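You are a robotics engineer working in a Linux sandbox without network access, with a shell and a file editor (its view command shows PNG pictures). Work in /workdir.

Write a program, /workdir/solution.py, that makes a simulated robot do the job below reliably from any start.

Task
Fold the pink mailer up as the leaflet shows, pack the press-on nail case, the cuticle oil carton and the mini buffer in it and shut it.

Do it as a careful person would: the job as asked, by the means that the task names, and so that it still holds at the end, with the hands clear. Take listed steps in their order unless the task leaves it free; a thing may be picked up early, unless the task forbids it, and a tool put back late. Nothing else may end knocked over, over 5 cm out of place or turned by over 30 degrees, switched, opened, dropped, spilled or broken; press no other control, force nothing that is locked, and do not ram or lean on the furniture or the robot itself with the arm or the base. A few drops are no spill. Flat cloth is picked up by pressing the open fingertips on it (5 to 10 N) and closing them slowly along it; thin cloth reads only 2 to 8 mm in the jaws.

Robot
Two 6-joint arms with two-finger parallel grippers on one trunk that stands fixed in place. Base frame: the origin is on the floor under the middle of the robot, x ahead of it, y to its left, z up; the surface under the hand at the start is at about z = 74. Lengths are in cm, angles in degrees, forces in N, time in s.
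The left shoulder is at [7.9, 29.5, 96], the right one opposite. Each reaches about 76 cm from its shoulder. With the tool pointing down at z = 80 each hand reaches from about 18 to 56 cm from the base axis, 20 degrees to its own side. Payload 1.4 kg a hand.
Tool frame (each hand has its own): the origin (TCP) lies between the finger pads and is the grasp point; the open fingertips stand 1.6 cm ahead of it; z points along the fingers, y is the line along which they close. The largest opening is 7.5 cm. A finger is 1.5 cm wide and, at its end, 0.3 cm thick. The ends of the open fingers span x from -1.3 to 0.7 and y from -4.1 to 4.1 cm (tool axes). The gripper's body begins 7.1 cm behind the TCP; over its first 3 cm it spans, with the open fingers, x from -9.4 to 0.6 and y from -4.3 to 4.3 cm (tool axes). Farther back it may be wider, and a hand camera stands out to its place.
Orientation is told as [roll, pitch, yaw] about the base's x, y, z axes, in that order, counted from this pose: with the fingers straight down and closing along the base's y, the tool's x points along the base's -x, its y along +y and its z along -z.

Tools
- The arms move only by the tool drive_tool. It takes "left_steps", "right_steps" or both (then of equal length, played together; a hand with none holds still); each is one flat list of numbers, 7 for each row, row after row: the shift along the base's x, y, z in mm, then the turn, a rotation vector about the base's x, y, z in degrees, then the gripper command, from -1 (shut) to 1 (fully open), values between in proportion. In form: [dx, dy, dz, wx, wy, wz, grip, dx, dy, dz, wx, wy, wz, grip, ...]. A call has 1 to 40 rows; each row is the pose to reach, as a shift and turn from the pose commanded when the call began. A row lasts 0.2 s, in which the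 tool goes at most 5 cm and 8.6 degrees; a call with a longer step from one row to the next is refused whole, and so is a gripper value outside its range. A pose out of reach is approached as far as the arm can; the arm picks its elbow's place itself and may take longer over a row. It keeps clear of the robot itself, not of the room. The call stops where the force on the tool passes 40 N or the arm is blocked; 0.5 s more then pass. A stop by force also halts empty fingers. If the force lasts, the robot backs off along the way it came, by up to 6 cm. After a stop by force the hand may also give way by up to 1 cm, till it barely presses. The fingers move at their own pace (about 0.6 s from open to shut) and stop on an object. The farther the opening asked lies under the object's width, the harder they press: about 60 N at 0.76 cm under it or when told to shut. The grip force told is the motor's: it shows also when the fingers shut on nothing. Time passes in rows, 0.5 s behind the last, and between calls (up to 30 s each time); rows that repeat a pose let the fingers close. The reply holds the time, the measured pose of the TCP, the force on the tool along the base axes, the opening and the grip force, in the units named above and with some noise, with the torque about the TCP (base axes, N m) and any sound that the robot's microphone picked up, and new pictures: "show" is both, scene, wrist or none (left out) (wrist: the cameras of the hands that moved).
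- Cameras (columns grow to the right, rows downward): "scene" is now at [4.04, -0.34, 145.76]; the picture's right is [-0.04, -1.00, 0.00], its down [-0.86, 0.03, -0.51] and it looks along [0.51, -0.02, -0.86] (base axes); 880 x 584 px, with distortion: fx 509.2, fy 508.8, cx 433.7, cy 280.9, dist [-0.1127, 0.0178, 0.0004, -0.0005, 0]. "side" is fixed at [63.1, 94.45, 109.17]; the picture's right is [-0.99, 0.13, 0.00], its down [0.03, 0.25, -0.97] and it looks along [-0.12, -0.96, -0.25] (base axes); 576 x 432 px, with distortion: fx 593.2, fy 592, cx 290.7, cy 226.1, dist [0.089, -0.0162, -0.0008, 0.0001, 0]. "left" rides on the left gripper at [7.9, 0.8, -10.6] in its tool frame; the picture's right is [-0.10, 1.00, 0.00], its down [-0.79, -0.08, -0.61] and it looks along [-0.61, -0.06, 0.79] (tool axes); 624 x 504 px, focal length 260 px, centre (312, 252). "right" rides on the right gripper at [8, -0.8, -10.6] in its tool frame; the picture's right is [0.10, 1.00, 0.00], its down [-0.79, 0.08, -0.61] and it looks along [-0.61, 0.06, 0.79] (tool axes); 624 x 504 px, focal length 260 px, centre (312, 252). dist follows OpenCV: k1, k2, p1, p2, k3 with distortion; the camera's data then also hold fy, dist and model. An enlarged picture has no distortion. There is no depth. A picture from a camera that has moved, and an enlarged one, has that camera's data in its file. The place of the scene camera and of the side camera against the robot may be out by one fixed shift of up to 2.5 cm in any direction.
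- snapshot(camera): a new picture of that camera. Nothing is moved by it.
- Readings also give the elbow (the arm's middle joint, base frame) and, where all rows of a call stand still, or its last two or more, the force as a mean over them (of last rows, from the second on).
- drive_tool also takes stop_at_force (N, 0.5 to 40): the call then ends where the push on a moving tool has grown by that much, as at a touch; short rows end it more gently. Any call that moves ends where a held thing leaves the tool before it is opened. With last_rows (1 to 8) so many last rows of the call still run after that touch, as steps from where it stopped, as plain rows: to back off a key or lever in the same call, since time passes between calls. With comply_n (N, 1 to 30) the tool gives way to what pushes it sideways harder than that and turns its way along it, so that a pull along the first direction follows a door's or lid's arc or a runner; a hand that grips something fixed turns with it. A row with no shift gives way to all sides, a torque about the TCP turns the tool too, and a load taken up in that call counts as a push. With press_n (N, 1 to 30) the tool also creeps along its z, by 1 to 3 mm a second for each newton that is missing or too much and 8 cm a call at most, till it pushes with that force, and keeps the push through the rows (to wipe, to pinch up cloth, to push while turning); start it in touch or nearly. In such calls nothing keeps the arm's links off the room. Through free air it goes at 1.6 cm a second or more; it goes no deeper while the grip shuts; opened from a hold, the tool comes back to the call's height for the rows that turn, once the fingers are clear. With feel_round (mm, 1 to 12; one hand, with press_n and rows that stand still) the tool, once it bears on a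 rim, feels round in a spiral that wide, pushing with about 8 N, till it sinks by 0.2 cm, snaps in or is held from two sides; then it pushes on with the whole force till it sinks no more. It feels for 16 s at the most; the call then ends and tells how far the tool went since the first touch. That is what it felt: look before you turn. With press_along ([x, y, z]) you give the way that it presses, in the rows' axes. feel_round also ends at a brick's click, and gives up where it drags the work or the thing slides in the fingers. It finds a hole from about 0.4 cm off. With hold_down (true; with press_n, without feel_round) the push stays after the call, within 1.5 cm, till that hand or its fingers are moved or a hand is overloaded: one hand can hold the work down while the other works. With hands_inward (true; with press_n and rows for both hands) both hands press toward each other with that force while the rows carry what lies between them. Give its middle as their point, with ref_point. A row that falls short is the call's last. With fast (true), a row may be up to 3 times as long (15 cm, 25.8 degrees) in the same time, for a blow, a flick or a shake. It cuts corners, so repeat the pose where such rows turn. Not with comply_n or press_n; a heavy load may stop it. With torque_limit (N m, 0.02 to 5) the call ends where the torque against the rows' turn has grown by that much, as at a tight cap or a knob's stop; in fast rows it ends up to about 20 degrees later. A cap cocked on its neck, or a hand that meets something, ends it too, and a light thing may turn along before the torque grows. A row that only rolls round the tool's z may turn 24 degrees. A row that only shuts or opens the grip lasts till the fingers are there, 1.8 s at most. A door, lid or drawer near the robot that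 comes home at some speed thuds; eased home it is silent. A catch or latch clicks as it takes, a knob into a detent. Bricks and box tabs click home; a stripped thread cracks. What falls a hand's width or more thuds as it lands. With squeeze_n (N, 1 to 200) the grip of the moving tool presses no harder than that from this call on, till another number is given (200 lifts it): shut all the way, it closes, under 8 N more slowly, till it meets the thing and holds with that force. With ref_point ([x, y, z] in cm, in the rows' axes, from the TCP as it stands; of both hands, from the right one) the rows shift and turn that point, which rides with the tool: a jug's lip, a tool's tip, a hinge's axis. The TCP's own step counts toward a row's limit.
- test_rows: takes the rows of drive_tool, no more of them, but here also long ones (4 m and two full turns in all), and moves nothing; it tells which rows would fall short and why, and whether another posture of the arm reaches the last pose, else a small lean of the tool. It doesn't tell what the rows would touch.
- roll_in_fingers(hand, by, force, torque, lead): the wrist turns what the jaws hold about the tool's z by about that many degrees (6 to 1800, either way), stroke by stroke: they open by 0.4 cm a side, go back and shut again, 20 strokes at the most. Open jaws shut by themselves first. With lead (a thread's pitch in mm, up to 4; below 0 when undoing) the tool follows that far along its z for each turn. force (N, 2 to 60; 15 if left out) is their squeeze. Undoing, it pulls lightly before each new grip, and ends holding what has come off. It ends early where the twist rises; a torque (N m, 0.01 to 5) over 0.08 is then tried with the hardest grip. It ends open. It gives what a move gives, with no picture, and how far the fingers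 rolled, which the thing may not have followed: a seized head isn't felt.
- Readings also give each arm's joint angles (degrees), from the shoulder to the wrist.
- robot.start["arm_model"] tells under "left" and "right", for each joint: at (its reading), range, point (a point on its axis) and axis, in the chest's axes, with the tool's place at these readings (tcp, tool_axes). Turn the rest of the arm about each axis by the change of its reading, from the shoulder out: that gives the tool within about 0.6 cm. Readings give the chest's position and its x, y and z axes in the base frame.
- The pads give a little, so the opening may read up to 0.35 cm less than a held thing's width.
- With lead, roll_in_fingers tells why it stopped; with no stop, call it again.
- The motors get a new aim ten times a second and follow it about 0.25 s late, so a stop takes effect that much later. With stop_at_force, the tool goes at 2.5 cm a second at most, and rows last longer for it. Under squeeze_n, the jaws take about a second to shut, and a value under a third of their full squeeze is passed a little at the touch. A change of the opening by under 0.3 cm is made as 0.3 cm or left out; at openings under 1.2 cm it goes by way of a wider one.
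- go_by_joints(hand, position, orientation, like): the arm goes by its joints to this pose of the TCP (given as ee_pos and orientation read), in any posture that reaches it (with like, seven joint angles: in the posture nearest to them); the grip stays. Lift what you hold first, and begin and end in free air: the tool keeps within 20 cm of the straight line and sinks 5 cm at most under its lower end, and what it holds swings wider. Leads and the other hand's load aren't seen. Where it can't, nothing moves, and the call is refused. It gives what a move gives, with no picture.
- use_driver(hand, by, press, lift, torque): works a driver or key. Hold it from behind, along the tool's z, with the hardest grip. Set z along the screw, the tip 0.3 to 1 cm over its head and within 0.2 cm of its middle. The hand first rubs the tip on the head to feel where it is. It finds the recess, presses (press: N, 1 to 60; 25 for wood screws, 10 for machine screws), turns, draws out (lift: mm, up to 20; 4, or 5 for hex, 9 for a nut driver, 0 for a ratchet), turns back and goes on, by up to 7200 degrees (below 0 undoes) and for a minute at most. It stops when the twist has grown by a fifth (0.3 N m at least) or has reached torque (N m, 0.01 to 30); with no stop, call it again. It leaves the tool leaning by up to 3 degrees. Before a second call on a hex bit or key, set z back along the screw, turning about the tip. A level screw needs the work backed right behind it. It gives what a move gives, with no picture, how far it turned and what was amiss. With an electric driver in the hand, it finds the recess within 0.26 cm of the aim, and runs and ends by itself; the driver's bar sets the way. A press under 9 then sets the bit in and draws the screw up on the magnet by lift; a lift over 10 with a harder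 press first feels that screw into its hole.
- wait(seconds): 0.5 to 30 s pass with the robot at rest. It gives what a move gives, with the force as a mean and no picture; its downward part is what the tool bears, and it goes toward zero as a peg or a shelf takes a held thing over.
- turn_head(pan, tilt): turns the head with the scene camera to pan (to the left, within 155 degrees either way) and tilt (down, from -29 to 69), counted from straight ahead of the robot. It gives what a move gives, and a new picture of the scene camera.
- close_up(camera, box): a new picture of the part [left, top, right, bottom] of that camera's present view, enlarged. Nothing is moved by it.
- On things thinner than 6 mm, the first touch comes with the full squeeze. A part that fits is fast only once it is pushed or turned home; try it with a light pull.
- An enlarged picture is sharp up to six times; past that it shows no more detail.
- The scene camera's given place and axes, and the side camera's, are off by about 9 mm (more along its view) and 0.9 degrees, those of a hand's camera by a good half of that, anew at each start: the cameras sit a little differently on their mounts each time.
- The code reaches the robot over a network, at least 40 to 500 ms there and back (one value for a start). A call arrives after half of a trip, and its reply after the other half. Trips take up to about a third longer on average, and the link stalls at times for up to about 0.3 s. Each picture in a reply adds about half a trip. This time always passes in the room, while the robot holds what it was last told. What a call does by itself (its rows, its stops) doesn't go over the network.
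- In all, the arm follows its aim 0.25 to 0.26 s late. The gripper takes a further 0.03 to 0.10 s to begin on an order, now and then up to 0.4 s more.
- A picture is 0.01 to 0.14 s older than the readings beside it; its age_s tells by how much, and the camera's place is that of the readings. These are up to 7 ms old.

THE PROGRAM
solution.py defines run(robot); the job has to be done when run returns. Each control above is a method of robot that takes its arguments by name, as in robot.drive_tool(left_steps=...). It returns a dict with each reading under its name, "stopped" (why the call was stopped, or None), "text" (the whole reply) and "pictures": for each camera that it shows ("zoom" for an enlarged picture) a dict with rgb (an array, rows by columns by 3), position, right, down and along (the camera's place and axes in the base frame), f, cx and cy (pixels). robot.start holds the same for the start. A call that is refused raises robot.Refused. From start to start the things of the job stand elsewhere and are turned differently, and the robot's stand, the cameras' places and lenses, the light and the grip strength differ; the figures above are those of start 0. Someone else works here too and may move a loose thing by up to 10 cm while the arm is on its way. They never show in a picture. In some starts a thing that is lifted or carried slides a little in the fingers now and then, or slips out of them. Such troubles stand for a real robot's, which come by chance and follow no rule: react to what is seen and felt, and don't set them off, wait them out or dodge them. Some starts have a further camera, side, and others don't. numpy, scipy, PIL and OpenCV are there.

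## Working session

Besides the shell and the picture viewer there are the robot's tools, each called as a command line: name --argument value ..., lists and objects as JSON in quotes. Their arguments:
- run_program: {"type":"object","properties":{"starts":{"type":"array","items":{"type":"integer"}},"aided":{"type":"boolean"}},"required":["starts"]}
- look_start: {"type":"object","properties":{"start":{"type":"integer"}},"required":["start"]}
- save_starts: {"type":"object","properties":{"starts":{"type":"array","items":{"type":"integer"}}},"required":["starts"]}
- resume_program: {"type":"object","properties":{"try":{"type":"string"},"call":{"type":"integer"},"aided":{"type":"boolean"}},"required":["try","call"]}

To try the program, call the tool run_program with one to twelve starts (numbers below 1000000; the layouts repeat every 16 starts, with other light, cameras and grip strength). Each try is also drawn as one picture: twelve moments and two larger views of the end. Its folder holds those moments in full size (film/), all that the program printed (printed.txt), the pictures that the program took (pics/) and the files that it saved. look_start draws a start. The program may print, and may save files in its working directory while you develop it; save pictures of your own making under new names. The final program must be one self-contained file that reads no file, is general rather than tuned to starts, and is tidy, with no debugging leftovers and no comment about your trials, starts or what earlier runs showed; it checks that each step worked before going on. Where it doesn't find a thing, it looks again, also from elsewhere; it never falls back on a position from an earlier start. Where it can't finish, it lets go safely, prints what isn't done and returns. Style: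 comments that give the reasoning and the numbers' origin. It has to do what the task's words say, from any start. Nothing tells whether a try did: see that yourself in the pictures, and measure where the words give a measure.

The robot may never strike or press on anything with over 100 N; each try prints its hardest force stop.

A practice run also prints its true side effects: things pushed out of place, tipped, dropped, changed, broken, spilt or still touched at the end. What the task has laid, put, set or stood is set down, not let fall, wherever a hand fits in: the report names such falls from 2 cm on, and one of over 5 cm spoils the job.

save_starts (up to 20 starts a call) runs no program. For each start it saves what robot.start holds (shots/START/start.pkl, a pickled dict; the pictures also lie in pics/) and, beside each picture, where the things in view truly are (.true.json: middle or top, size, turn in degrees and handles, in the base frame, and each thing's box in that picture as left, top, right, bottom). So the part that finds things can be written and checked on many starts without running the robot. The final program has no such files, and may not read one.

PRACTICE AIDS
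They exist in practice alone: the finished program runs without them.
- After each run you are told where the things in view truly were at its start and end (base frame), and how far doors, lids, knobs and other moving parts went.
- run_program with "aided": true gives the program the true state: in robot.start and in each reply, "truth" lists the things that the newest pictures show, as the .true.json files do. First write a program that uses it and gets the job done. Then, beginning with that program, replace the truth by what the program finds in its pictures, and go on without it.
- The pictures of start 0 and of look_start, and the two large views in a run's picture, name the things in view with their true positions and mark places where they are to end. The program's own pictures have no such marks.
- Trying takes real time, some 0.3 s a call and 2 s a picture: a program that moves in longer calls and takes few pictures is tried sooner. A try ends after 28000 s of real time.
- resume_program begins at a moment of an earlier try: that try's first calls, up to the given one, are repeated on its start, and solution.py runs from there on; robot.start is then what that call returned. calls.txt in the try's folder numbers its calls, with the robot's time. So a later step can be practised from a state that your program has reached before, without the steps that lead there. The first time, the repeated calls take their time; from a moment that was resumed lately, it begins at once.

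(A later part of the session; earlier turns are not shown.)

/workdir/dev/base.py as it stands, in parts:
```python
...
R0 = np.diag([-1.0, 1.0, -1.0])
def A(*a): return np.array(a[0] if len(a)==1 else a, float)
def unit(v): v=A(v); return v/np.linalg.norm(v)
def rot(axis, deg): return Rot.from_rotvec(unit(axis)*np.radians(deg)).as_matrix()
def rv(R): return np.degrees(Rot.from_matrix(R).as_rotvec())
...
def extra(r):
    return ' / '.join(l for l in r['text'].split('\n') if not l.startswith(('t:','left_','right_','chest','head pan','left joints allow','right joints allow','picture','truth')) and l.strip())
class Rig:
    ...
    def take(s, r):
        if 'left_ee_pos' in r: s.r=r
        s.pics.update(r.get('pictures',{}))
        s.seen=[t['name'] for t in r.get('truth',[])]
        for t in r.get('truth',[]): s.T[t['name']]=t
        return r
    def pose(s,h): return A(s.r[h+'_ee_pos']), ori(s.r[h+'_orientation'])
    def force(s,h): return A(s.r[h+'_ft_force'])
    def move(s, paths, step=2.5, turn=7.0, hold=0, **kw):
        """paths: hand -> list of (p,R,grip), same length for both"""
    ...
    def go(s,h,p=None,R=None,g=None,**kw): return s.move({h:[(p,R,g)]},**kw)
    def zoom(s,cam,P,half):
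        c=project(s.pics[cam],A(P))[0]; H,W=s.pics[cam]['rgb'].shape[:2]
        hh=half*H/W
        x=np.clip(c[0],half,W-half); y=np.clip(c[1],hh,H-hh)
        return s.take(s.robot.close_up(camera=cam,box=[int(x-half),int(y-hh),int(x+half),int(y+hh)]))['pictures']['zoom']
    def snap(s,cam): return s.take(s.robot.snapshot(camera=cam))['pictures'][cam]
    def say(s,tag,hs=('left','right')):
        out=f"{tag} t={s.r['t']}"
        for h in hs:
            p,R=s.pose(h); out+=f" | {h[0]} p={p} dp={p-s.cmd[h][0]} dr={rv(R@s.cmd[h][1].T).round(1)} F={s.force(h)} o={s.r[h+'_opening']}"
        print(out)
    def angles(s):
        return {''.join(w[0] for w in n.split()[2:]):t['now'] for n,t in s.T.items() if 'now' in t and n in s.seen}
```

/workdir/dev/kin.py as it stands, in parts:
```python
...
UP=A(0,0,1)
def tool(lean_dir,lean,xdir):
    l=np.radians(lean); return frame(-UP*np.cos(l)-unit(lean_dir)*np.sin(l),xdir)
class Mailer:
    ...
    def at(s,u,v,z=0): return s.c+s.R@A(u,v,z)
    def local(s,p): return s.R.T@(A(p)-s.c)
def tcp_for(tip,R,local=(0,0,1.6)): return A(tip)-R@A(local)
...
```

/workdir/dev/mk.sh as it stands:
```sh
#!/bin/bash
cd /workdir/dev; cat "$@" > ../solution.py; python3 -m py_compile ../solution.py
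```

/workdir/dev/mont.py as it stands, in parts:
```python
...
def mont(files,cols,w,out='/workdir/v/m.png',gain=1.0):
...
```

View /workdir/v/m.png

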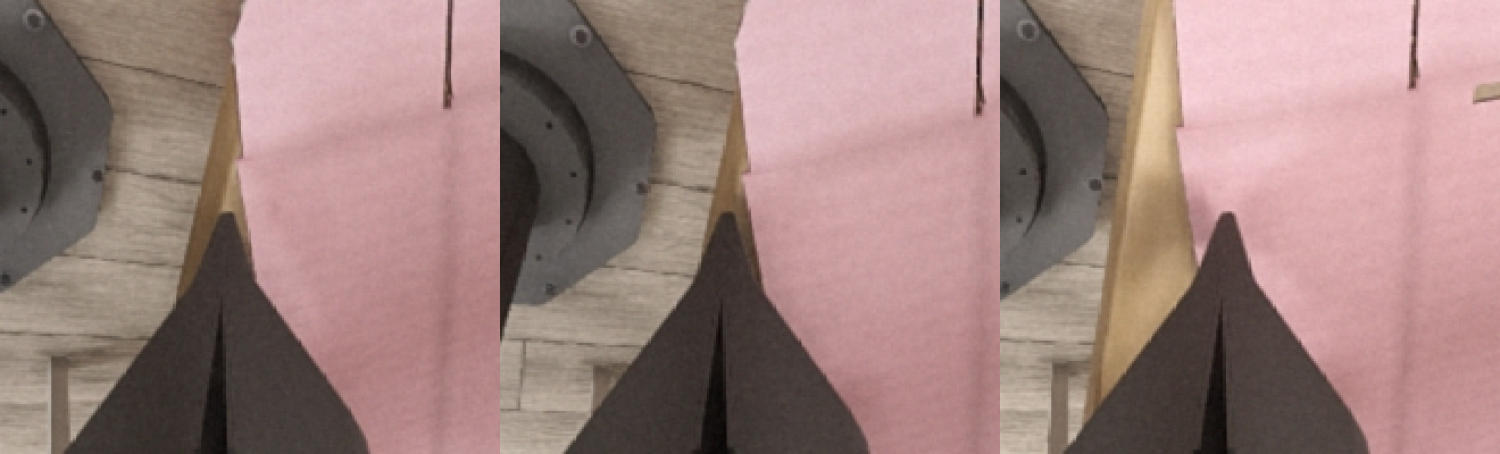

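```bash
cd /workdir/dev; cat > e2.py <<'E'
def run(robot):
    g=Rig(robot)
    m=g.T['pink mailer']; M=Mailer(m['centre'],m['yaw'])
    h='right'
    def tip(h): p,R=g.pose(h); return M.local(p+R[:,2]*1.6)
    def rep(t):
        a=g.angles(); print(t,tip(h),'dp',M.R.T@(g.pose(h)[0]-g.cmd[h][0]),'dr',(M.R.T@rv(g.pose(h)[1]@g.cmd[h][1].T)).round(1),'F',M.R.T@g.force(h),'T',M.R.T@A(g.r[h+'_ft_torque']),g.r[h+'_opening'],g.r[h+'_grasp_force'],[a.get(k) for k in ('row','rwt','riw')],g.T['pink mailer']['centre'])
    R=tool(M.u,4,-M.v)
    g.move({'left':[(A(25,45,100),R0,1)]*2,h:[(tcp_for(M.at(20.0,0,10),R),R,1),(tcp_for(M.at(20.0,0,1.0),R),R,1)]},hold=2,show='both')
    rep('above')
    for i in range(4):
        p,R=g.cmd[h]; g.go(h,p-UP*0.6,hold=1); rep('down')
    g.zoom('side',M.at(20,0,2),60)
    g.snap(h)
    g.go(h,None,None,5.8/3.75-1,hold=5,squeeze_n=10,show='wrist'); rep('closed')
    g.zoom('side',M.at(20,0,2),60)
    p0,Ra=g.cmd[h]; c=M.at(16.3,0,0.3)+(p0-g.pose(h)[0])[2]*UP
    for a in (5,10,20,30,40):
        Q=rot(-M.v,a); g.go(h,c+Q@(p0-c),Q@Ra,hold=1,turn=3); rep(f'rot{a}')
        if a in (10,40): g.zoom('side',M.at(20,0,2),60)
    g.snap(h)
    g.go(h,None,None,1,hold=3); rep('open')
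    p,R=g.cmd[h]; g.go(h,p-R[:,2]*6,hold=1); rep('away')
    g.take(robot.wait(seconds=5)); rep('later')
E
./mk.sh base.py kin.py e2.py
```

```text
(no output)
```

run_program --starts '[12]' --aided true

```text
start 12: the program ran to its end; ended at 35 s after 20 calls; force stops 0; side effects: none; picture: runs/010_start12/film.png
truly, at the start (base frame, cm): pink mailer middle [37.9, -7.5, 74.1], turned -111.0 degrees; press-on nail case middle [72.3, 16.5, 75.2], turned -54.0 degrees; pink mailer inside top [38.2, -7.6, 74.3], turned -111.0 degrees; cuticle oil carton middle [66.5, 12.3, 75.2], turned -54.0 degrees; mini buffer middle [61.9, 9.1, 75.2], turned -54.0 degrees; pink mailer front wall middle [29.5, -4.2, 74.1], turned to 0.0 degrees (shut 90.0, open 0.0); pink mailer right front ear middle [25.2, -15.5, 74.1], turned to -0.0 degrees (shut 90.0, open 0.0); pink mailer right outer wall middle [33.2, -19.6, 74.1], turned to -0.0 degrees (shut 90.0, open 0.0); pink mailer right wall top middle [31.9, -22.8, 74.1], turned to 0.0 degrees (shut 90.0, open 0.0); pink mailer left front ear middle [33.9, 7.1, 74.1], turned to -0.0 degrees (shut 90.0, open 0.0); pink mailer left inner wall middle [45.1, 11.1, 74.1], turned to 0.0 degrees (shut 90.0, open 0.0); pink mailer back wall middle [46.3, -10.7, 74.1], turned to -0.0 degrees (shut 90.0, open 0.0); pink mailer left wall top middle [43.8, 7.9, 74.1], turned to 0.0 degrees (shut 90.0, open 0.0); pink mailer right back ear middle [41.8, -22.0, 74.1], turned to 0.0 degrees (shut 90.0, open 0.0); pink mailer right inner wall middle [30.7, -26.0, 74.1], turned to 0.0 degrees (shut 90.0, open 0.0); pink mailer left outer wall middle [42.6, 4.7, 74.1], turned to -0.0 degrees (shut 90.0, open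 0.0)
truly, at the end (base frame, cm): pink mailer middle [37.8, -7.5, 74.2], turned -111.0 degrees; press-on nail case middle [72.3, 16.5, 75.2], turned -54.0 degrees; pink mailer inside top [38.2, -7.7, 74.3], turned -111.0 degrees; cuticle oil carton middle [66.5, 12.3, 75.2], turned -54.0 degrees; mini buffer middle [61.9, 9.1, 75.2], turned -54.0 degrees; pink mailer right wall top middle [31.8, -22.9, 74.2], turned to -0.2 degrees (shut 90.0, open 0.0); pink mailer right outer wall middle [33.1, -19.7, 74.2], turned to 0.0 degrees (shut 90.0, open 0.0); pink mailer right inner wall middle [30.6, -26.1, 74.2], turned to 1.0 degrees (shut 90.0, open 0.0); pink mailer right back ear middle [41.7, -22.1, 74.2], turned to 0.0 degrees (shut 90.0, open 0.0); pink mailer right front ear middle [25.1, -15.6, 74.2], turned to 0.0 degrees (shut 90.0, open 0.0); pink mailer back wall middle [46.2, -10.8, 74.2], turned to -0.0 degrees (shut 90.0, open 0.0); pink mailer right lid wing middle [50.6, -24.4, 74.2], turned to 0.0 degrees (shut 90.0, open 0.0); pink mailer front wall middle [29.4, -4.3, 74.2], turned to 0.0 degrees (shut 90.0, open 0.0); pink mailer lid middle [54.5, -14.1, 74.1], turned to 0.0 degrees (shut 90.0, open 0.0); pink mailer left outer wall middle [42.5, 4.6, 74.2], turned to 0.0 degrees (shut 90.0, open 0.0); pink mailer left back ear middle [50.5, 0.5, 74.2], turned to 0.0 degrees (shut 90.0, open 0.0)
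truly, parts that move: pink mailer front wall turns from 90 (shut) to 0 (open) degrees: 0 at the start, 0 to 0 on the way, 0 at the end; pink mailer right front ear turns from 90 (shut) to 0 (open) degrees: -0 at the start, -0 to -0 on the way, 0 at the end; pink mailer right outer wall turns from 90 (shut) to 0 (open) degrees: -0 at the start, -0 to -0 on the way, 0 at the end; pink mailer right wall top turns from 90 (shut) to 0 (open) degrees: 0 at the start, -0.2 to 4.1 on the way, -0.2 at the end; pink mailer left front ear turns from 90 (shut) to 0 (open) degrees: -0 at the start, -0 to -0 on the way, -0 at the end; pink mailer left inner wall turns from 90 (shut) to 0 (open) degrees: 0 at the start, 0 to 0 on the way, 0 at the end; pink mailer back wall turns from 90 (shut) to 0 (open) degrees: -0 at the start, -0 to -0 on the way, -0 at the end; pink mailer left wall top turns from 90 (shut) to 0 (open) degrees: 0 at the start, 0 to 0 on the way, 0 at the end
above [19.8   0.32  1.53] dp [-0.22  0.3   0.53] dr [ 0.8 -0.5 -0.4] F [-0.42  0.27  3.4 ] T [-0.01 -0.1  -0.04] 7.49 0.0 [-0.0, 0.0, 0.0] [37.9, -7.5, 74.1]
down [19.73  0.48  0.92] dp [-0.29  0.45  0.52] dr [ 1.  -0.5 -0.4] F [-0.32 -0.01  2.9 ] T [-0.01 -0.12 -0.05] 7.49 0.1 [-0.0, 0.0, 0.0] [37.9, -7.5, 74.1]
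down [19.71  0.52  0.34] dp [-0.3   0.49  0.54] dr [ 1.  -0.4 -0.4] F [-1.72  0.3   2.3 ] T [-0.03 -0.06 -0.06] 7.49 0.0 [-0.0, 0.0, 0.0] [37.9, -7.5, 74.1]
down [19.69  0.57  0.16] dp [-0.32  0.54  0.96] dr [ 1.1 -0.4 -0.4] F [-1.59 -0.61  8.2 ] T [ 0.04 -0.31 -0.08] 7.49 0.1 [-0.0, 0.0, 0.0] [37.9, -7.5, 74.1]
down [19.69  0.57  0.14] dp [-0.32  0.54  1.54] dr [ 1.  -0.4 -0.4] F [-0.8  -0.42 15.  ] T [-0.12 -0.52 -0.04] 7.49 0.1 [-0.0, 0.0, 0.0] [37.9, -7.5, 74.1]
closed [20.17  0.52  0.04] dp [0.13 0.5  1.44] dr [ 0.9 -1.4 -0. ] F [ 2.62 -1.24 15.7 ] T [ 0.04 -0.15 -0.07] 5.91 3.8 [0.0, -0.1, 0.1] [37.7, -7.7, 74.2]
rot5 [20.13  0.49  0.15] dp [0.16 0.48 1.23] dr [0.5 1.3 0.3] F [ 5.88 -1.92 11.8 ] T [0.04 0.42 0.03] 5.91 2.0 [-0.0, -0.1, 2.0] [37.7, -7.7, 74.2]
rot10 [20.09  0.48  0.47] dp [0.13 0.46 1.22] dr [0.8 1.  0.5] F [ 5.   -2.15 11.6 ] T [0.05 0.52 0.08] 5.87 1.8 [-0.0, 0.1, 7.0] [37.7, -7.7, 74.2]
rot20 [20.05  0.5   1.14] dp [0.21 0.48 1.26] dr [0.4 0.8 1. ] F [ 5.27 -1.73 11.2 ] T [0.01 0.43 0.15] 5.87 1.2 [-0.0, 4.1, 12.8] [37.7, -7.7, 74.2]
rot30 [19.94  0.39  1.76] dp [0.32 0.38 1.28] dr [0.1 0.5 0.9] F [ 4.39 -1.96  7.8 ] T [0.03 0.29 0.03] 5.84 0.0 [-0.0, -0.1, 1.0] [37.7, -7.7, 74.2]
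rot40 [19.65  0.43  2.38] dp [0.36 0.41 1.35] dr [-0.3  0.1  1.1] F [ 4.55 -1.25  8.1 ] T [-0.03  0.24  0.01] 5.84 0.0 [-0.0, -0.1, 1.0] [37.7, -7.7, 74.2]
open [20.2   0.42  2.94] dp [0.86 0.41 1.88] dr [-0.5 -1.6  1.6] F [ 2.07 -1.77  8.9 ] T [0.07 0.29 0.  ] 7.46 0.0 [-0.0, -0.2, 1.0] [37.7, -7.7, 74.2]
away [16.36  0.34  5.59] dp [ 0.59  0.33 -0.31] dr [ 0.1 -0.1  0.7] F [ 3.82 -0.46 -1.2 ] T [0.05 0.05 0.06] 7.49 0.2 [0.0, -0.2, 1.0] [37.8, -7.5, 74.2]
later [16.45  0.26  5.65] dp [ 0.67  0.25 -0.25] dr [ 0.  -0.3  0.6] F [ 3.65 -1.7  -0.9 ] T [0.03 0.04 0.15] 7.49 0.0 [0.0, -0.2, 1.0] [37.8, -7.5, 74.2]
```

```bash
cd /workdir/dev; cat > e2.py <<'E'
def run(robot):
    g=Rig(robot)
    m=g.T['pink mailer']; M=Mailer(m['centre'],m['yaw'])
    h='right'
    def tip(h): p,R=g.pose(h); return M.local(p+R[:,2]*1.6)
    def rep(t):
        a=g.angles(); print(t,tip(h),'F',(M.R.T@g.force(h)).round(0),g.r[h+'_opening'],g.r[h+'_grasp_force'],[a.get(k) for k in ('fw','lfe','rfe')],g.T['pink mailer']['centre'],g.T['pink mailer']['tilt'])
    R=tool(-M.v,4,M.u)
    g.move({'left':[(A(25,45,100),R0,1)]*2,h:[(tcp_for(M.at(4,-9.3,10),R),R,1),(tcp_for(M.at(4,-9.3,-1.3),R),R,1)]},hold=2,show='both')
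    rep('down')
    g.go(h,None,None,-1,hold=6,squeeze_n=4,show='wrist'); rep('closed')
    p0,Ra=g.cmd[h]; c=M.at(0,-5.9,0.15)+(p0-g.pose(h)[0])[2]*UP
    for a in (5,10,20,30,35):
        Q=rot(-M.u,a); g.go(h,c+Q@(p0-c),Q@Ra,hold=1,turn=3); rep(f'rot{a}')
    g.go(h,None,None,1,hold=3); rep('open')
    p,R=g.cmd[h]; g.go(h,p-R[:,2]*2+UP*8,hold=1,show='both'); rep('away')
    m=g.T['pink mailer']; M=Mailer(m['centre'],m['yaw'])
    RL=tool(-M.u-0.5*M.v,40,-M.v)
    g.move({'left':[(tcp_for(M.at(-3,1,12),RL),RL,-1),(tcp_for(M.at(-3,1,-1.2),RL),RL,-1)]},hold=1); g.say('hold',['left'])
    R=tool(-M.v,50,M.u)
    g.move({h:[(tcp_for(M.at(4,-15,8),R),R,-1),(tcp_for(M.at(4,-15,0.5),R),R,-1)]},hold=1,squeeze_n=200,show='both'); rep('behind')
    def at(a,r=4.8): return tcp_for(M.at(4,-5.9-r*np.cos(np.radians(a)),0.15+r*np.sin(np.radians(a))),R)
    last=5
    for a in (30,50,70,90,105,120,135):
        g.move({h:[(at(b),R) for b in np.arange(last,a+1,5)]},hold=1); rep(f'push{a}')
        g.move({h:[(at(b),R) for b in np.arange(a,max(a-60,4),-5)]},hold=1); rep(f'  back'); last=max(a-55,5)
    g.take(robot.wait(seconds=10)); rep('later')
    g.take(robot.wait(seconds=30)); rep('later')
E
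./mk.sh base.py kin.py e2.py
```

```text
(no output)
```

run_program --starts '[9]' --aided true

```text
start 9: the program ran to its end; ended at 119 s after 27 calls; force stops 1, the hardest at 40 N; side effects: none; picture: runs/011_start9/film.png
truly, at the start (base frame, cm): pink mailer middle [48.3, -21.2, 74.1], turned -88.0 degrees; press-on nail case middle [44.1, 24.9, 75.2], turned 4.0 degrees; pink mailer inside top [48.7, -21.2, 74.3], turned -88.0 degrees; cuticle oil carton middle [44.6, 17.7, 75.2], turned 4.0 degrees; mini buffer middle [45.0, 12.2, 75.2], turned 4.0 degrees; pink mailer left front ear middle [39.0, -9.4, 74.1], turned to -0.0 degrees (shut 90.0, open 0.0); pink mailer front wall middle [39.2, -21.5, 74.1], turned to 0.0 degrees (shut 90.0, open 0.0); pink mailer left outer wall middle [47.9, -8.2, 74.1], turned to -0.0 degrees (shut 90.0, open 0.0); pink mailer left wall top middle [47.8, -4.7, 74.1], turned to 0.0 degrees (shut 90.0, open 0.0); pink mailer left inner wall middle [47.6, -1.3, 74.1], turned to 0.0 degrees (shut 90.0, open 0.0); pink mailer right front ear middle [39.7, -33.6, 74.1], turned to -0.0 degrees (shut 90.0, open 0.0); pink mailer left back ear middle [56.8, -8.8, 74.1], turned to 0.0 degrees (shut 90.0, open 0.0); pink mailer back wall middle [57.3, -20.9, 74.1], turned to -0.0 degrees (shut 90.0, open 0.0); pink mailer right outer wall middle [48.7, -34.2, 74.1], turned to -0.0 degrees (shut 90.0, open 0.0); pink mailer right wall top middle [48.8, -37.7, 74.1], turned to 0.0 degrees (shut 90.0, open 0.0); pink mailer right back ear middle [57.5, -33.1, 74.1], turned to 0.0 degrees (shut 90.0, open 0.0)
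truly, at the end (base frame, cm): pink mailer middle [50.5, -21.0, 74.2], turned -85.0 degrees; press-on nail case middle [44.1, 24.9, 75.2], turned 4.0 degrees; pink mailer inside top [50.9, -21.0, 74.3], turned -85.0 degrees; cuticle oil carton middle [44.6, 17.7, 75.2], turned 4.0 degrees; mini buffer middle [45.0, 12.2, 75.2], turned 4.0 degrees; pink mailer front wall middle [41.5, -21.7, 74.2], turned to -0.1 degrees (shut 90.0, open 0.0); pink mailer right front ear middle [42.5, -33.8, 74.2], turned to 0.1 degrees (shut 90.0, open 0.0); pink mailer right outer wall middle [51.5, -34.0, 74.2], turned to -0.0 degrees (shut 90.0, open 0.0); pink mailer right wall top middle [51.8, -37.4, 74.2], turned to 0.0 degrees (shut 90.0, open 0.0); pink mailer left outer wall middle [49.5, -8.0, 74.2], turned to -0.0 degrees (shut 90.0, open 0.0); pink mailer left wall top middle [49.2, -4.6, 74.2], turned to 0.0 degrees (shut 90.0, open 0.0); pink mailer left front ear middle [40.6, -9.6, 74.2], turned to 0.1 degrees (shut 90.0, open 0.0); pink mailer left back ear middle [58.4, -8.2, 74.2], turned to 0.0 degrees (shut 90.0, open 0.0); pink mailer back wall middle [59.5, -20.3, 74.2], turned to 0.0 degrees (shut 90.0, open 0.0); pink mailer right inner wall middle [52.0, -40.9, 74.2], turned to 0.0 degrees (shut 90.0, open 0.0); pink mailer left inner wall middle [48.9, -1.2, 74.2], turned to 0.0 degrees (shut 90.0, open 0.0)
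truly, parts that move: pink mailer left front ear turns from 90 (shut) to 0 (open) degrees: -0 at the start, -0 to 0.1 on the way, 0.1 at the end; pink mailer front wall turns from 90 (shut) to 0 (open) degrees: 0 at the start, -0.1 to 0 on the way, -0.1 at the end; pink mailer left outer wall turns from 90 (shut) to 0 (open) degrees: -0 at the start, -0 to -0 on the way, -0 at the end; pink mailer left wall top turns from 90 (shut) to 0 (open) degrees: 0 at the start, 0 to 0 on the way, 0 at the end; pink mailer left inner wall turns from 90 (shut) to 0 (open) degrees: 0 at the start, 0 to 0 on the way, 0 at the end; pink mailer right front ear turns from 90 (shut) to 0 (open) degrees: -0 at the start, -0 to 0.1 on the way, 0.1 at the end; pink mailer left back ear turns from 90 (shut) to 0 (open) degrees: 0 at the start, 0 to 0 on the way, 0 at the end; pink mailer back wall turns from 90 (shut) to 0 (open) degrees: -0 at the start, -0 to -0 on the way, 0 at the end
1, 0.1] [50.5, -21.0, 74.2] 0
   >> left hand out of reach, approached as far as the arm can: row 27 (row 27: the arm would meet the other arm; short by 0.6 cm and 0.0 degrees) / stops so far: 1, the hardest at 40 N
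hold t=27.8 | l p=[ 49.17 -13.75  88.56] dp=[0. 0. 0.] dr=[0. 0. 0.] F=[-9.5  8.1 -0.1] o=0.0
   >> stops so far: 1, the hardest at 40 N
behind [  4.09 -15.23   1.53] F [1. 0. 4.] 0.0 43.2 [-0.1, 0.1, 0.1] [50.5, -21.0, 74.2] 0
   >> stops so far: 1, the hardest at 40 N
push30 [  4.06 -10.41   3.29] F [-2. -2. -6.] 0.0 43.6 [-0.1, 0.1, 0.1] [50.5, -21.0, 74.2] 0
   >> stops so far: 1, the hardest at 40 N
  back [  4.18 -10.64   1.9 ] F [-1. -1.  4.] 0.0 43.9 [-0.1, 0.1, 0.1] [50.5, -21.0, 74.2] 0
   >> stops so far: 1, the hardest at 40 N
push50 [ 4.14 -9.31  4.46] F [-1. -2. -6.] 0.0 43.6 [-0.1, 0.1, 0.1] [50.5, -21.0, 74.2] 0
   >> stops so far: 1, the hardest at 40 N
  back [  4.12 -10.19   2.13] F [0. 1. 4.] 0.0 43.8 [-0.1, 0.1, 0.1] [50.5, -21.0, 74.2] 0
   >> stops so far: 1, the hardest at 40 N
push70 [ 4.08 -7.91  5.19] F [-1. -1. -6.] 0.0 44.8 [-0.1, 0.1, 0.1] [50.5, -21.0, 74.2] 0
   >> stops so far: 1, the hardest at 40 N
  back [ 4.12 -9.89  2.94] F [1. 3. 4.] 0.0 43.5 [-0.1, 0.1, 0.1] [50.5, -21.0, 74.2] 0
   >> stops so far: 1, the hardest at 40 N
push90 [ 4.1  -6.09  5.83] F [-2. -2. -3.] 0.0 43.8 [-0.1, 0.1, 0.1] [50.5, -21.0, 74.2] 0
   >> stops so far: 1, the hardest at 40 N
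  back [ 3.96 -9.16  4.51] F [2. 1. 4.] 0.0 43.6 [-0.1, 0.1, 0.1] [50.5, -21.0, 74.2] 0
   >> stops so far: 1, the hardest at 40 N
push105 [ 3.98 -4.49  6.65] F [-1. -4.  3.] 0.0 43.7 [-0.1, 0.1, 0.1] [50.5, -21.0, 74.2] 0
   >> stops so far: 1, the hardest at 40 N
  back [ 3.94 -8.4   5.19] F [0. 2. 2.] 0.0 43.9 [-0.1, 0.1, 0.1] [50.5, -21.0, 74.2] 0
   >> stops so far: 1, the hardest at 40 N
push120 [ 3.97 -3.33  6.16] F [-1. -4.  3.] 0.0 43.9 [-0.1, 0.1, 0.1] [50.5, -21.0, 74.2] 0
   >> stops so far: 1, the hardest at 40 N
  back [ 4.22 -7.77  5.04] F [ 1.  4. -4.] 0.0 43.8 [-0.1, 0.1, 0.1] [50.5, -21.0, 74.2] 0
   >> stops so far: 1, the hardest at 40 N
push135 [ 3.99 -2.58  5.21] F [-0. -5.  3.] 0.0 43.8 [-0.1, 0.1, 0.1] [50.5, -21.0, 74.2] 0
   >> stops so far: 1, the hardest at 40 N
  back [ 4.24 -6.67  5.22] F [ 2.  5. -4.] 0.0 44.1 [-0.1, 0.1, 0.1] [50.5, -21.0, 74.2] 0
later [ 4.25 -6.66  5.24] F [ 1.  4. -5.] 0.0 43.8 [-0.1, 0.1, 0.1] [50.5, -21.0, 74.2] 0
later [ 4.24 -6.66  5.24] F [ 1.  4. -5.] 0.0 43.2 [-0.1, 0.1, 0.1] [50.5, -21.0, 74.2] 0
```

```bash
cd /workdir; head -16 runs/011_start9/printed.txt | cut -c1-250;  python3 - <<'E'
import cv2,glob,sys
sys.path.insert(0,'dev'); import mont
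fs=sorted(glob.glob('runs/011_start9/pics/*right.png'))[1:]
mont.mont([cv2.imread(f)[100:350,150:480] for f in fs[:3]],3,500)
E
```

```text
   >> stops so far: 1, the hardest at 40 N / stopped in row 20 (right hand): the force on the tool passed its limit at 40 N (the readings are from after the stop); the commanded pose is now the measured one
STOPPED stopped in row 20 (right hand): the force on the tool passed its limit at 40 N (the readings are from after the stop); the commanded pose is now the measured one
down [ 3.88 -9.64  0.11] F [-1.  0.  2.] 7.52 0.0 [0.0, -0.0, -0.0] [48.3, -21.2, 74.1] 0
   >> stops so far: 1, the hardest at 40 N
closed [ 3.99 -9.97  0.2 ] F [-1. -0.  2.] 0.0 1.8 [-0.1, 0.1, 0.1] [50.5, -21.0, 74.2] 0
   >> stops so far: 1, the hardest at 40 N
rot5 [ 3.74 -9.58  0.84] F [ 0. -5.  2.] 0.0 1.7 [-0.1, 0.1, 0.1] [50.5, -21.0, 74.2] 0
   >> stops so far: 1, the hardest at 40 N
rot10 [ 3.86 -9.62  1.1 ] F [ 0. -7.  3.] 0.0 1.1 [-0.1, 0.1, 0.1] [50.5, -21.0, 74.2] 0
   >> stops so far: 1, the hardest at 40 N
rot20 [ 3.8  -9.16  1.73] F [ 0. -7.  1.] 0.0 1.7 [-0.1, 0.1, 0.1] [50.5, -21.0, 74.2] 0
   >> stops so far: 1, the hardest at 40 N
rot30 [ 3.82 -8.95  2.36] F [ 0. -8.  2.] 0.0 1.7 [-0.1, 0.1, 0.1] [50.5, -21.0, 74.2] 0
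   >> stops so far: 1, the hardest at 40 N
rot35 [ 3.82 -8.69  2.59] F [  2. -10.   1.] 0.0 2.4 [-0.1, 0.1, 0.1] [50.5, -21.0, 74.2] 0
   >> stops so far: 1, the hardest at 40 N
```

View /workdir/v/m.png

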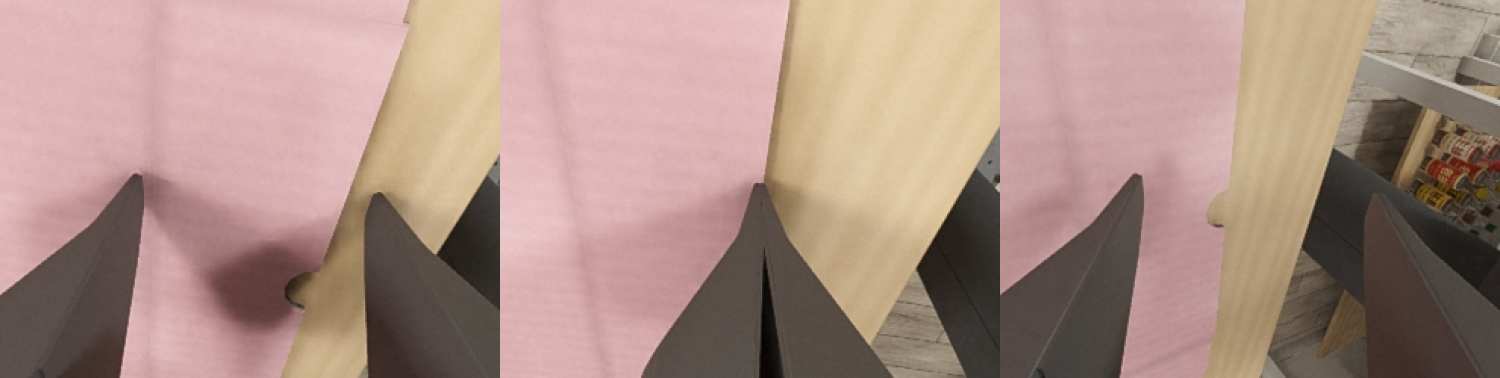

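```bash
cd /workdir/dev; python3 - <<'E'
s=open('base.py').read()
s=s.replace("'picture','truth'","'picture','truth','stops so far'")
s=s.replace("    def zoom(s","""    def press(s,h,force,step=0.4,n=15,d=(0,0,-1)):
        d=unit(d)
        for i in range(n):
            f=-s.force(h)@d
            if f>force-1 and i: return True
            s.go(h,s.cmd[h][0]+d*min(step,max(0.15,(force-f)/15)))
        return False
    def zoom(s""")
open('base.py','w').write(s)
s=open('e2.py').read()
s=s.replace("(tcp_for(M.at(4,-9.3,-1.3),R),R,1)]},hold=2,show='both')","(tcp_for(M.at(4,-9.1,1.0),R),R,1)]},hold=2,show='both'); g.press(h,14)")
s=s.replace("(tcp_for(M.at(-3,1,-1.2),RL),RL,-1)]},hold=1);","(tcp_for(M.at(-3,1,1.2),RL),RL,-1)]},hold=1); g.press('left',12);")
s=s.replace("    RL=tool(","    g.go(h,tcp_for(M.at(10,-15,12),R),R)\n    RL=tool(")
s=s.replace("M.at(4,-15,0.5)","M.at(4,-15,0.2)")
open('e2.py','w').write(s)
E
./mk.sh base.py kin.py e2.py
```

```text
(no output)
```

run_program --starts '[9]' --aided true

```text
start 9: the program ran to its end; ended at 142 s after 51 calls; force stops 0; side effects: nail mailer is still touched; picture: runs/012_start9/film.png
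truly, at the start (base frame, cm): pink mailer middle [48.3, -21.2, 74.1], turned -88.0 degrees; press-on nail case middle [44.1, 24.9, 75.2], turned 4.0 degrees; pink mailer inside top [48.7, -21.2, 74.3], turned -88.0 degrees; cuticle oil carton middle [44.6, 17.7, 75.2], turned 4.0 degrees; mini buffer middle [45.0, 12.2, 75.2], turned 4.0 degrees; pink mailer left front ear middle [39.0, -9.4, 74.1], turned to -0.0 degrees (shut 90.0, open 0.0); pink mailer front wall middle [39.2, -21.5, 74.1], turned to 0.0 degrees (shut 90.0, open 0.0); pink mailer left outer wall middle [47.9, -8.2, 74.1], turned to -0.0 degrees (shut 90.0, open 0.0); pink mailer left wall top middle [47.8, -4.7, 74.1], turned to 0.0 degrees (shut 90.0, open 0.0); pink mailer left inner wall middle [47.6, -1.3, 74.1], turned to 0.0 degrees (shut 90.0, open 0.0); pink mailer right front ear middle [39.7, -33.6, 74.1], turned to -0.0 degrees (shut 90.0, open 0.0); pink mailer left back ear middle [56.8, -8.8, 74.1], turned to 0.0 degrees (shut 90.0, open 0.0); pink mailer back wall middle [57.3, -20.9, 74.1], turned to -0.0 degrees (shut 90.0, open 0.0); pink mailer right outer wall middle [48.7, -34.2, 74.1], turned to -0.0 degrees (shut 90.0, open 0.0); pink mailer right wall top middle [48.8, -37.7, 74.1], turned to 0.0 degrees (shut 90.0, open 0.0); pink mailer right back ear middle [57.5, -33.1, 74.1], turned to 0.0 degrees (shut 90.0, open 0.0)
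truly, at the end (base frame, cm): pink mailer middle [50.8, -22.1, 74.1], turned -87.0 degrees; press-on nail case middle [44.1, 24.9, 75.2], turned 4.0 degrees; pink mailer inside top [51.2, -22.0, 74.3], turned -87.0 degrees; cuticle oil carton middle [44.6, 17.7, 75.2], turned 4.0 degrees; mini buffer middle [45.0, 12.2, 75.2], turned 4.0 degrees; pink mailer front wall middle [41.8, -22.5, 74.2], turned to 0.0 degrees (shut 90.0, open 0.0); pink mailer back wall middle [59.8, -21.6, 74.1], turned to -0.0 degrees (shut 90.0, open 0.0); pink mailer left outer wall middle [50.2, -9.1, 74.1], turned to 0.0 degrees (shut 90.0, open 0.0); pink mailer right front ear middle [42.4, -34.6, 74.2], turned to 0.0 degrees (shut 90.0, open 0.0); pink mailer left back ear middle [59.1, -9.5, 74.2], turned to 0.0 degrees (shut 90.0, open 0.0); pink mailer left wall top middle [50.0, -5.6, 74.1], turned to 0.0 degrees (shut 90.0, open 0.0); pink mailer left front ear middle [41.3, -10.4, 74.2], turned to 0.0 degrees (shut 90.0, open 0.0); pink mailer right outer wall middle [51.4, -35.0, 74.1], turned to -0.0 degrees (shut 90.0, open 0.0); pink mailer left inner wall middle [49.9, -2.2, 74.1], turned to -0.0 degrees (shut 90.0, open 0.0); pink mailer right wall top middle [51.5, -38.5, 74.1], turned to -0.0 degrees (shut 90.0, open 0.0); pink mailer lid middle [68.7, -21.2, 74.1], turned to 0.0 degrees (shut 90.0, open 0.0)
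truly, parts that move: pink mailer left front ear turns from 90 (shut) to 0 (open) degrees: -0 at the start, -0 to -0 on the way, 0 at the end; pink mailer front wall turns from 90 (shut) to 0 (open) degrees: 0 at the start, 0 to 0 on the way, 0 at the end; pink mailer left outer wall turns from 90 (shut) to 0 (open) degrees: -0 at the start, -0 to -0 on the way, 0 at the end; pink mailer left wall top turns from 90 (shut) to 0 (open) degrees: 0 at the start, 0 to 0 on the way, 0 at the end; pink mailer left inner wall turns from 90 (shut) to 0 (open) degrees: 0 at the start, 0 to 0 on the way, -0 at the end; pink mailer right front ear turns from 90 (shut) to 0 (open) degrees: -0 at the start, -0 to -0 on the way, 0 at the end; pink mailer left back ear turns from 90 (shut) to 0 (open) degrees: 0 at the start, 0 to 0 on the way, 0 at the end; pink mailer back wall turns from 90 (shut) to 0 (open) degrees: -0 at the start, -0 to -0 on the way, -0 at the end
 74.2] 0
rot10 [ 4.02 -9.81  0.12] F [-1. -7.  8.] 0.0 41.5 [-0.0, 0.0, 0.0] [49.1, -21.3, 74.2] 0
rot20 [ 4.09 -9.57  0.27] F [ 0. -7.  3.] 0.0 41.1 [-0.0, 0.0, 0.0] [49.5, -21.3, 74.2] 0
rot30 [ 3.91 -8.42  0.43] F [ 1. -9.  2.] 0.0 41.0 [-0.0, 0.0, 0.0] [50.0, -21.2, 74.2] 0
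rot35 [ 3.89 -8.18  0.65] F [-1. -9.  3.] 0.0 40.7 [-0.0, 0.0, 0.0] [50.1, -21.2, 74.2] 0
open [  4.09 -10.64   2.59] F [-1. -3.  7.] 7.44 0.1 [-0.0, 0.0, 0.0] [50.1, -21.2, 74.2] 0
   >> right hand out of reach, approached as far as the arm can: row 3 (row 3: joint 4 at its end (1 is at the shoulder); short by 1.8 cm and 0.0 degrees)
away [ 3.79 -8.7   4.21] F [-1. -1. -3.] 7.52 0.1 [-0.0, 0.0, 0.0] [50.2, -21.2, 74.2] 0
   >> right hand out of reach, approached as far as the arm can: row 5 (row 5: joint 4 at its end (1 is at the shoulder); short by 2.3 cm and 0.0 degrees)
hold t=51.4 | l p=[ 52.17 -18.75  75.46] dp=[ 1.57 -1.49  4.73] dr=[-4.6 -4.  -0.8] F=[-8.9  7.2  7.3] o=0.0
behind [  4.32 -15.6    0.69] F [1. 1. 5.] 0.0 43.9 [0.0, 0.0, 0.0] [50.8, -22.0, 74.1] 0
push30 [  4.55 -10.84   2.81] F [-1. -4. -5.] 0.0 43.9 [0.0, 0.0, 0.0] [50.8, -22.0, 74.1] 0
  back [  4.6  -11.23   1.28] F [-1. -0.  5.] 0.0 44.2 [0.0, 0.0, 0.0] [50.8, -22.0, 74.1] 0
push50 [ 4.54 -9.84  3.98] F [ 0. -1. -5.] 0.0 43.4 [0.0, 0.0, 0.0] [50.8, -22.0, 74.1] 0
  back [  4.43 -10.63   1.47] F [2. 1. 4.] 0.0 44.0 [0.0, 0.0, 0.0] [50.8, -22.0, 74.1] 0
push70 [ 4.51 -8.46  4.66] F [-1. -2. -6.] 0.0 43.6 [0.0, 0.0, 0.0] [50.8, -22.0, 74.1] 0
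  back [  4.18 -10.38   2.32] F [2. 3. 6.] 0.0 44.1 [0.0, 0.0, 0.0] [50.8, -22.0, 74.1] 0
push90 [ 4.46 -6.7   5.17] F [-1. -3. -4.] 0.0 44.3 [0.0, 0.0, 0.0] [50.8, -22.0, 74.1] 0
  back [ 4.2  -9.63  3.9 ] F [1. 1. 4.] 0.0 43.8 [0.0, 0.0, 0.0] [50.8, -22.1, 74.1] 0
push105 [ 4.25 -4.96  6.03] F [-1. -3.  3.] 0.0 43.8 [0.0, 0.0, 0.0] [50.8, -22.1, 74.1] 0
  back [ 4.24 -8.87  4.67] F [0. 2. 3.] 0.0 43.7 [0.0, 0.0, 0.0] [50.8, -22.1, 74.1] 0
push120 [ 4.21 -3.88  5.6 ] F [-1. -4.  3.] 0.0 44.2 [0.0, 0.0, 0.0] [50.8, -22.1, 74.1] 0
  back [ 4.35 -8.25  4.52] F [ 1.  4. -4.] 0.0 44.2 [0.0, 0.0, 0.0] [50.8, -22.1, 74.1] 0
push135 [ 4.27 -3.04  4.64] F [ 0. -5.  4.] 0.0 43.6 [0.0, 0.0, 0.0] [50.8, -22.1, 74.1] 0
  back [ 4.45 -7.08  4.71] F [ 0.  4. -5.] 0.0 43.6 [0.0, 0.0, 0.0] [50.8, -22.1, 74.1] 0
later [ 4.45 -7.08  4.72] F [ 1.  4. -5.] 0.0 44.1 [0.0, 0.0, 0.0] [50.8, -22.1, 74.1] 0
later [ 4.44 -7.08  4.72] F [ 0.  3. -4.] 0.0 43.8 [0.0, 0.0, 0.0] [50.8, -22.1, 74.1] 0
```

```bash
cd /workdir; head -4 runs/012_start9/printed.txt | cut -c1-250;  python3 - <<'E'
import cv2,glob,sys
sys.path.insert(0,'dev'); import mont
fs=sorted(glob.glob('runs/012_start9/pics/*right.png'))[1:]
mont.mont([cv2.imread(f)[100:350,150:480] for f in fs[:2]],2,400)
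E
```

```text
down [ 3.71 -8.56  0.39] F [-1. -4. 14.] 7.52 0.1 [-0.0, 0.0, 0.0] [48.3, -21.2, 74.2] 0
closed [  4.08 -10.48   0.08] F [-1. -4. 15.] 1.36 2.5 [-0.0, 0.0, 0.0] [49.2, -21.3, 74.2] 0
rot5 [ 4.   -9.8   0.11] F [-2. -4. 10.] 0.0 41.1 [-0.0, 0.0, 0.0] [49.1, -21.3, 74.2] 0
rot10 [ 4.02 -9.81  0.12] F [-1. -7.  8.] 0.0 41.5 [-0.0, 0.0, 0.0] [49.1, -21.3, 74.2] 0
```

View /workdir/v/m.png

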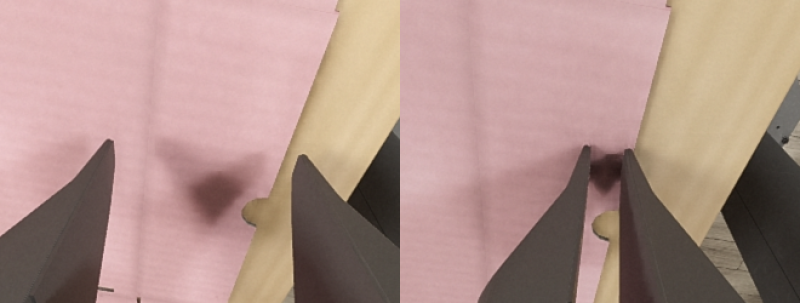

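```bash
cd /workdir/dev; cat > prim.py <<'E'
def mailer(g):
    m=g.T['pink mailer']; return Mailer(m['centre'],m['yaw'])
def lift_edge(g,h,edge,out,xdir,rep,upto=(10,20,30,40),sq=8,F=15,gap=0.8):
    """edge: point on the table under the panel's edge; out: outward direction"""
    R=tool(out,6,xdir); s=np.sign(R[:,1]@out); ax=np.cross(out,UP)
    def outer():
        p,R=g.pose(h); return p+R@A(0,s*(g.r[h+'_opening']/2+0.15),1.6)
    p=edge+out*gap-R@A(0,s*3.75,1.6)
    g.move({h:[(p+UP*8,R,1),(p+UP*1.0,R,1)]},hold=1,squeeze_n=200)
    e=p+UP-g.pose(h)[0]; e[2]=0; g.go(h,g.cmd[h][0]+e*1.2)
    g.press(h,F); rep('down')
    z0=outer()[2]
    for i in range(14):
        p,R=g.cmd[h]; c=p+R@A(0,s*3.9,1.6); Q=rot(ax,1.5)
        g.go(h,c+Q@(p-c),Q@R)
        T=A(g.r[h+'_ft_torque'])@ax
        print('   level',i,(outer()[2]-z0).round(3),T.round(2),g.force(h)[2])
        if outer()[2]-z0>0.04 and T<0: break
    g.snap(h)
    g.go(h,None,None,-1,hold=8,squeeze_n=sq,show='wrist'); rep('closed')
    p0,Ra=g.cmd[h]; c=p0+Ra@A(0,-s*(g.r[h+'_opening']/2+.15),1.6)
    for a in upto:
        Q=rot(ax,a); r=g.go(h,c+Q@(p0-c),Q@Ra,hold=1,turn=3); rep(f'rot{a}')
        if r.get('short'): break
E
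cat > e2.py <<'E'
def run(robot):
    g=Rig(robot); M=mailer(g)
    h='right'
    def tip(h): p,R=g.pose(h); return M.local(p+R[:,2]*1.6)
    def rep(t):
        a=g.angles(); print(t,tip(h),'F',(M.R.T@g.force(h)).round(0),g.r[h+'_opening'],g.r[h+'_grasp_force'],[a.get(k) for k in ('fw','lfe','rfe')],g.T['pink mailer']['centre'],g.T['pink mailer']['tilt'])
    g.go('left',A(25,45,100),R0,1,show='scene')
    lift_edge(g,h,M.at(4,-12.2),-M.v,M.u,rep,upto=(5,10,20,30))
    g.snap(h)
    g.go(h,None,None,1,hold=3); rep('open')
E
./mk.sh base.py kin.py prim.py e2.py
```

```text
(no output)
```

run_program --starts '[9]' --aided true

```text
start 9: the program ran to its end; ended at 33 s after 25 calls; force stops 0; side effects: nail mailer front is still touched; picture: runs/013_start9/film.png
truly, at the start (base frame, cm): pink mailer middle [48.3, -21.2, 74.1], turned -88.0 degrees; press-on nail case middle [44.1, 24.9, 75.2], turned 4.0 degrees; pink mailer inside top [48.7, -21.2, 74.3], turned -88.0 degrees; cuticle oil carton middle [44.6, 17.7, 75.2], turned 4.0 degrees; mini buffer middle [45.0, 12.2, 75.2], turned 4.0 degrees; pink mailer left front ear middle [39.0, -9.4, 74.1], turned to -0.0 degrees (shut 90.0, open 0.0); pink mailer front wall middle [39.2, -21.5, 74.1], turned to 0.0 degrees (shut 90.0, open 0.0); pink mailer left outer wall middle [47.9, -8.2, 74.1], turned to -0.0 degrees (shut 90.0, open 0.0); pink mailer left wall top middle [47.8, -4.7, 74.1], turned to 0.0 degrees (shut 90.0, open 0.0); pink mailer left inner wall middle [47.6, -1.3, 74.1], turned to 0.0 degrees (shut 90.0, open 0.0); pink mailer right front ear middle [39.7, -33.6, 74.1], turned to -0.0 degrees (shut 90.0, open 0.0); pink mailer left back ear middle [56.8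, -8.8, 74.1], turned to 0.0 degrees (shut 90.0, open 0.0); pink mailer back wall middle [57.3, -20.9, 74.1], turned to -0.0 degrees (shut 90.0, open 0.0); pink mailer right outer wall middle [48.7, -34.2, 74.1], turned to -0.0 degrees (shut 90.0, open 0.0); pink mailer right wall top middle [48.8, -37.7, 74.1], turned to 0.0 degrees (shut 90.0, open 0.0); pink mailer right back ear middle [57.5, -33.1, 74.1], turned to 0.0 degrees (shut 90.0, open 0.0)
truly, at the end (base frame, cm): pink mailer middle [48.1, -21.2, 74.2], turned -88.0 degrees; press-on nail case middle [44.1, 24.9, 75.2], turned 4.0 degrees; pink mailer inside top [48.5, -21.2, 74.3], turned -88.0 degrees; cuticle oil carton middle [44.6, 17.7, 75.2], turned 4.0 degrees; mini buffer middle [45.0, 12.2, 75.2], turned 4.0 degrees; pink mailer front wall middle [39.1, -21.5, 74.1], turned to 0.0 degrees (shut 90.0, open 0.0); pink mailer right front ear middle [39.6, -33.6, 74.2], turned to 0.0 degrees (shut 90.0, open 0.0); pink mailer right outer wall middle [48.5, -34.2, 74.2], turned to 0.0 degrees (shut 90.0, open 0.0); pink mailer right wall top middle [48.6, -37.7, 74.2], turned to -0.0 degrees (shut 90.0, open 0.0); pink mailer left front ear middle [38.9, -9.4, 74.2], turned to 0.0 degrees (shut 90.0, open 0.0); pink mailer right inner wall middle [48.7, -41.2, 74.2], turned to -0.0 degrees (shut 90.0, open 0.0); pink mailer back wall middle [57.2, -21.0, 74.2], turned to -0.0 degrees (shut 90.0, open 0.0); pink mailer left outer wall middle [47.7, -8.3, 74.2], turned to 0.0 degrees (shut 90.0, open 0.0); pink mailer right back ear middle [57.4, -33.1, 74.2], turned to 0.0 degrees (shut 90.0, open 0.0); pink mailer left wall top middle [47.6, -4.8, 74.2], turned to -0.0 degrees (shut 90.0, open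 0.0); pink mailer left back ear middle [56.7, -8.9, 74.2], turned to 0.0 degrees (shut 90.0, open 0.0)
truly, parts that move: pink mailer left front ear turns from 90 (shut) to 0 (open) degrees: -0 at the start, -0 to -0 on the way, 0 at the end; pink mailer front wall turns from 90 (shut) to 0 (open) degrees: 0 at the start, -0.1 to 0 on the way, 0 at the end; pink mailer left outer wall turns from 90 (shut) to 0 (open) degrees: -0 at the start, -0 to -0 on the way, 0 at the end; pink mailer left wall top turns from 90 (shut) to 0 (open) degrees: 0 at the start, 0 to 0 on the way, -0 at the end; pink mailer left inner wall turns from 90 (shut) to 0 (open) degrees: 0 at the start, 0 to 0 on the way, 0 at the end; pink mailer right front ear turns from 90 (shut) to 0 (open) degrees: -0 at the start, -0 to -0 on the way, 0 at the end; pink mailer left back ear turns from 90 (shut) to 0 (open) degrees: 0 at the start, 0 to 0 on the way, 0 at the end; pink mailer back wall turns from 90 (shut) to 0 (open) degrees: -0 at the start, -0 to -0 on the way, -0 at the end
down [ 3.89 -8.72  0.44] F [-1. -2. 14.] 7.52 0.0 [-0.0, 0.0, 0.0] [48.3, -21.2, 74.2] 0
   level 0 0.025 0.45 14.9
   level 1 0.003 0.44 14.2
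   level 2 0.005 0.4 14.3
   level 3 0.029 0.39 14.1
   level 4 0.017 0.15 13.6
   level 5 0.185 -0.57 14.1
closed [ 3.86 -7.71  0.05] F [-2. -0. 12.] 0.0 44.0 [0.0, 0.0, 0.0] [48.2, -21.2, 74.2] 0
rot5 [ 3.9  -7.72  0.03] F [-2. -6. 12.] 0.0 43.7 [0.0, 0.0, 0.0] [48.2, -21.2, 74.2] 0
rot10 [ 3.91 -7.85  0.1 ] F [-1. -5. 12.] 0.0 44.1 [0.0, 0.0, 0.0] [48.2, -21.2, 74.2] 0
rot20 [ 3.93 -7.92  0.21] F [-1. -4. 10.] 0.0 44.2 [0.0, 0.0, 0.0] [48.2, -21.2, 74.2] 0
rot30 [ 3.91 -7.97  0.26] F [-1. -4.  9.] 0.0 43.7 [0.0, 0.0, 0.0] [48.2, -21.2, 74.2] 0
open [  4.13 -10.78   2.47] F [-2. -7. 14.] 7.4 0.0 [0.0, 0.0, 0.0] [48.1, -21.2, 74.2] 0
```

```bash
cd /workdir/dev; cat > prim.py <<'E'
def mailer(g):
    m=g.T['pink mailer']; return Mailer(m['centre'],m['yaw'])
def og(o): return float(np.clip(o/3.75-1,-1,1))
def lift_edge(g,h,edge,out,xdir,rep,upto=(10,20,30,40),sq=8,F=20,gap=0.6):
    """edge: point on the table under the panel's edge; out: outward direction"""
    R=tool(out,4,xdir); s=np.sign(R[:,1]@out); ax=np.cross(out,UP)
    def outer():
        p,R=g.pose(h); return p+R@A(0,s*(g.r[h+'_opening']/2+0.15),1.6)
    p=edge+out*gap-R@A(0,s*3.75,1.6)
    g.move({h:[(p+UP*8,R,1),(p+UP*1.0,R,1)]},hold=1,squeeze_n=200)
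    e=p+UP-g.pose(h)[0]; e[2]=0; g.go(h,g.cmd[h][0]+e*1.2)
    g.press(h,F); rep('down')
    z0=outer()[2]; T0=A(g.r[h+'_ft_torque'])@ax; log=[]
    for i in range(20):
        p,R=g.cmd[h]; c=p+R@A(0,s*3.9,1.6); Q=rot(ax,0.75)
        g.go(h,c+Q@(p-c),Q@R)
        T=A(g.r[h+'_ft_torque'])@ax
        log.append((float((outer()[2]-z0).round(2)),float(T.round(2))))
        if T<T0-0.4: break
    print('level',T0,log)
    g.snap(h)
    o=7.5-gap-0.8
    g.go(h,None,None,og(o),hold=2,show='wrist'); rep('closed')
    last=0
    for a in upto:
        p0,Ra=g.cmd[h]; c=p0+Ra@A(0,-s*(g.r[h+'_opening']/2+.15),1.6)
        Q=rot(ax,a-last); last=a
        if a>5: o-=0.3
        r=g.go(h,c+Q@(p0-c),Q@Ra,og(o),hold=1,turn=3); rep(f'rot{a}')
        if r.get('short'): break
E
./mk.sh base.py kin.py prim.py e2.py
```

```text
(no output)
```

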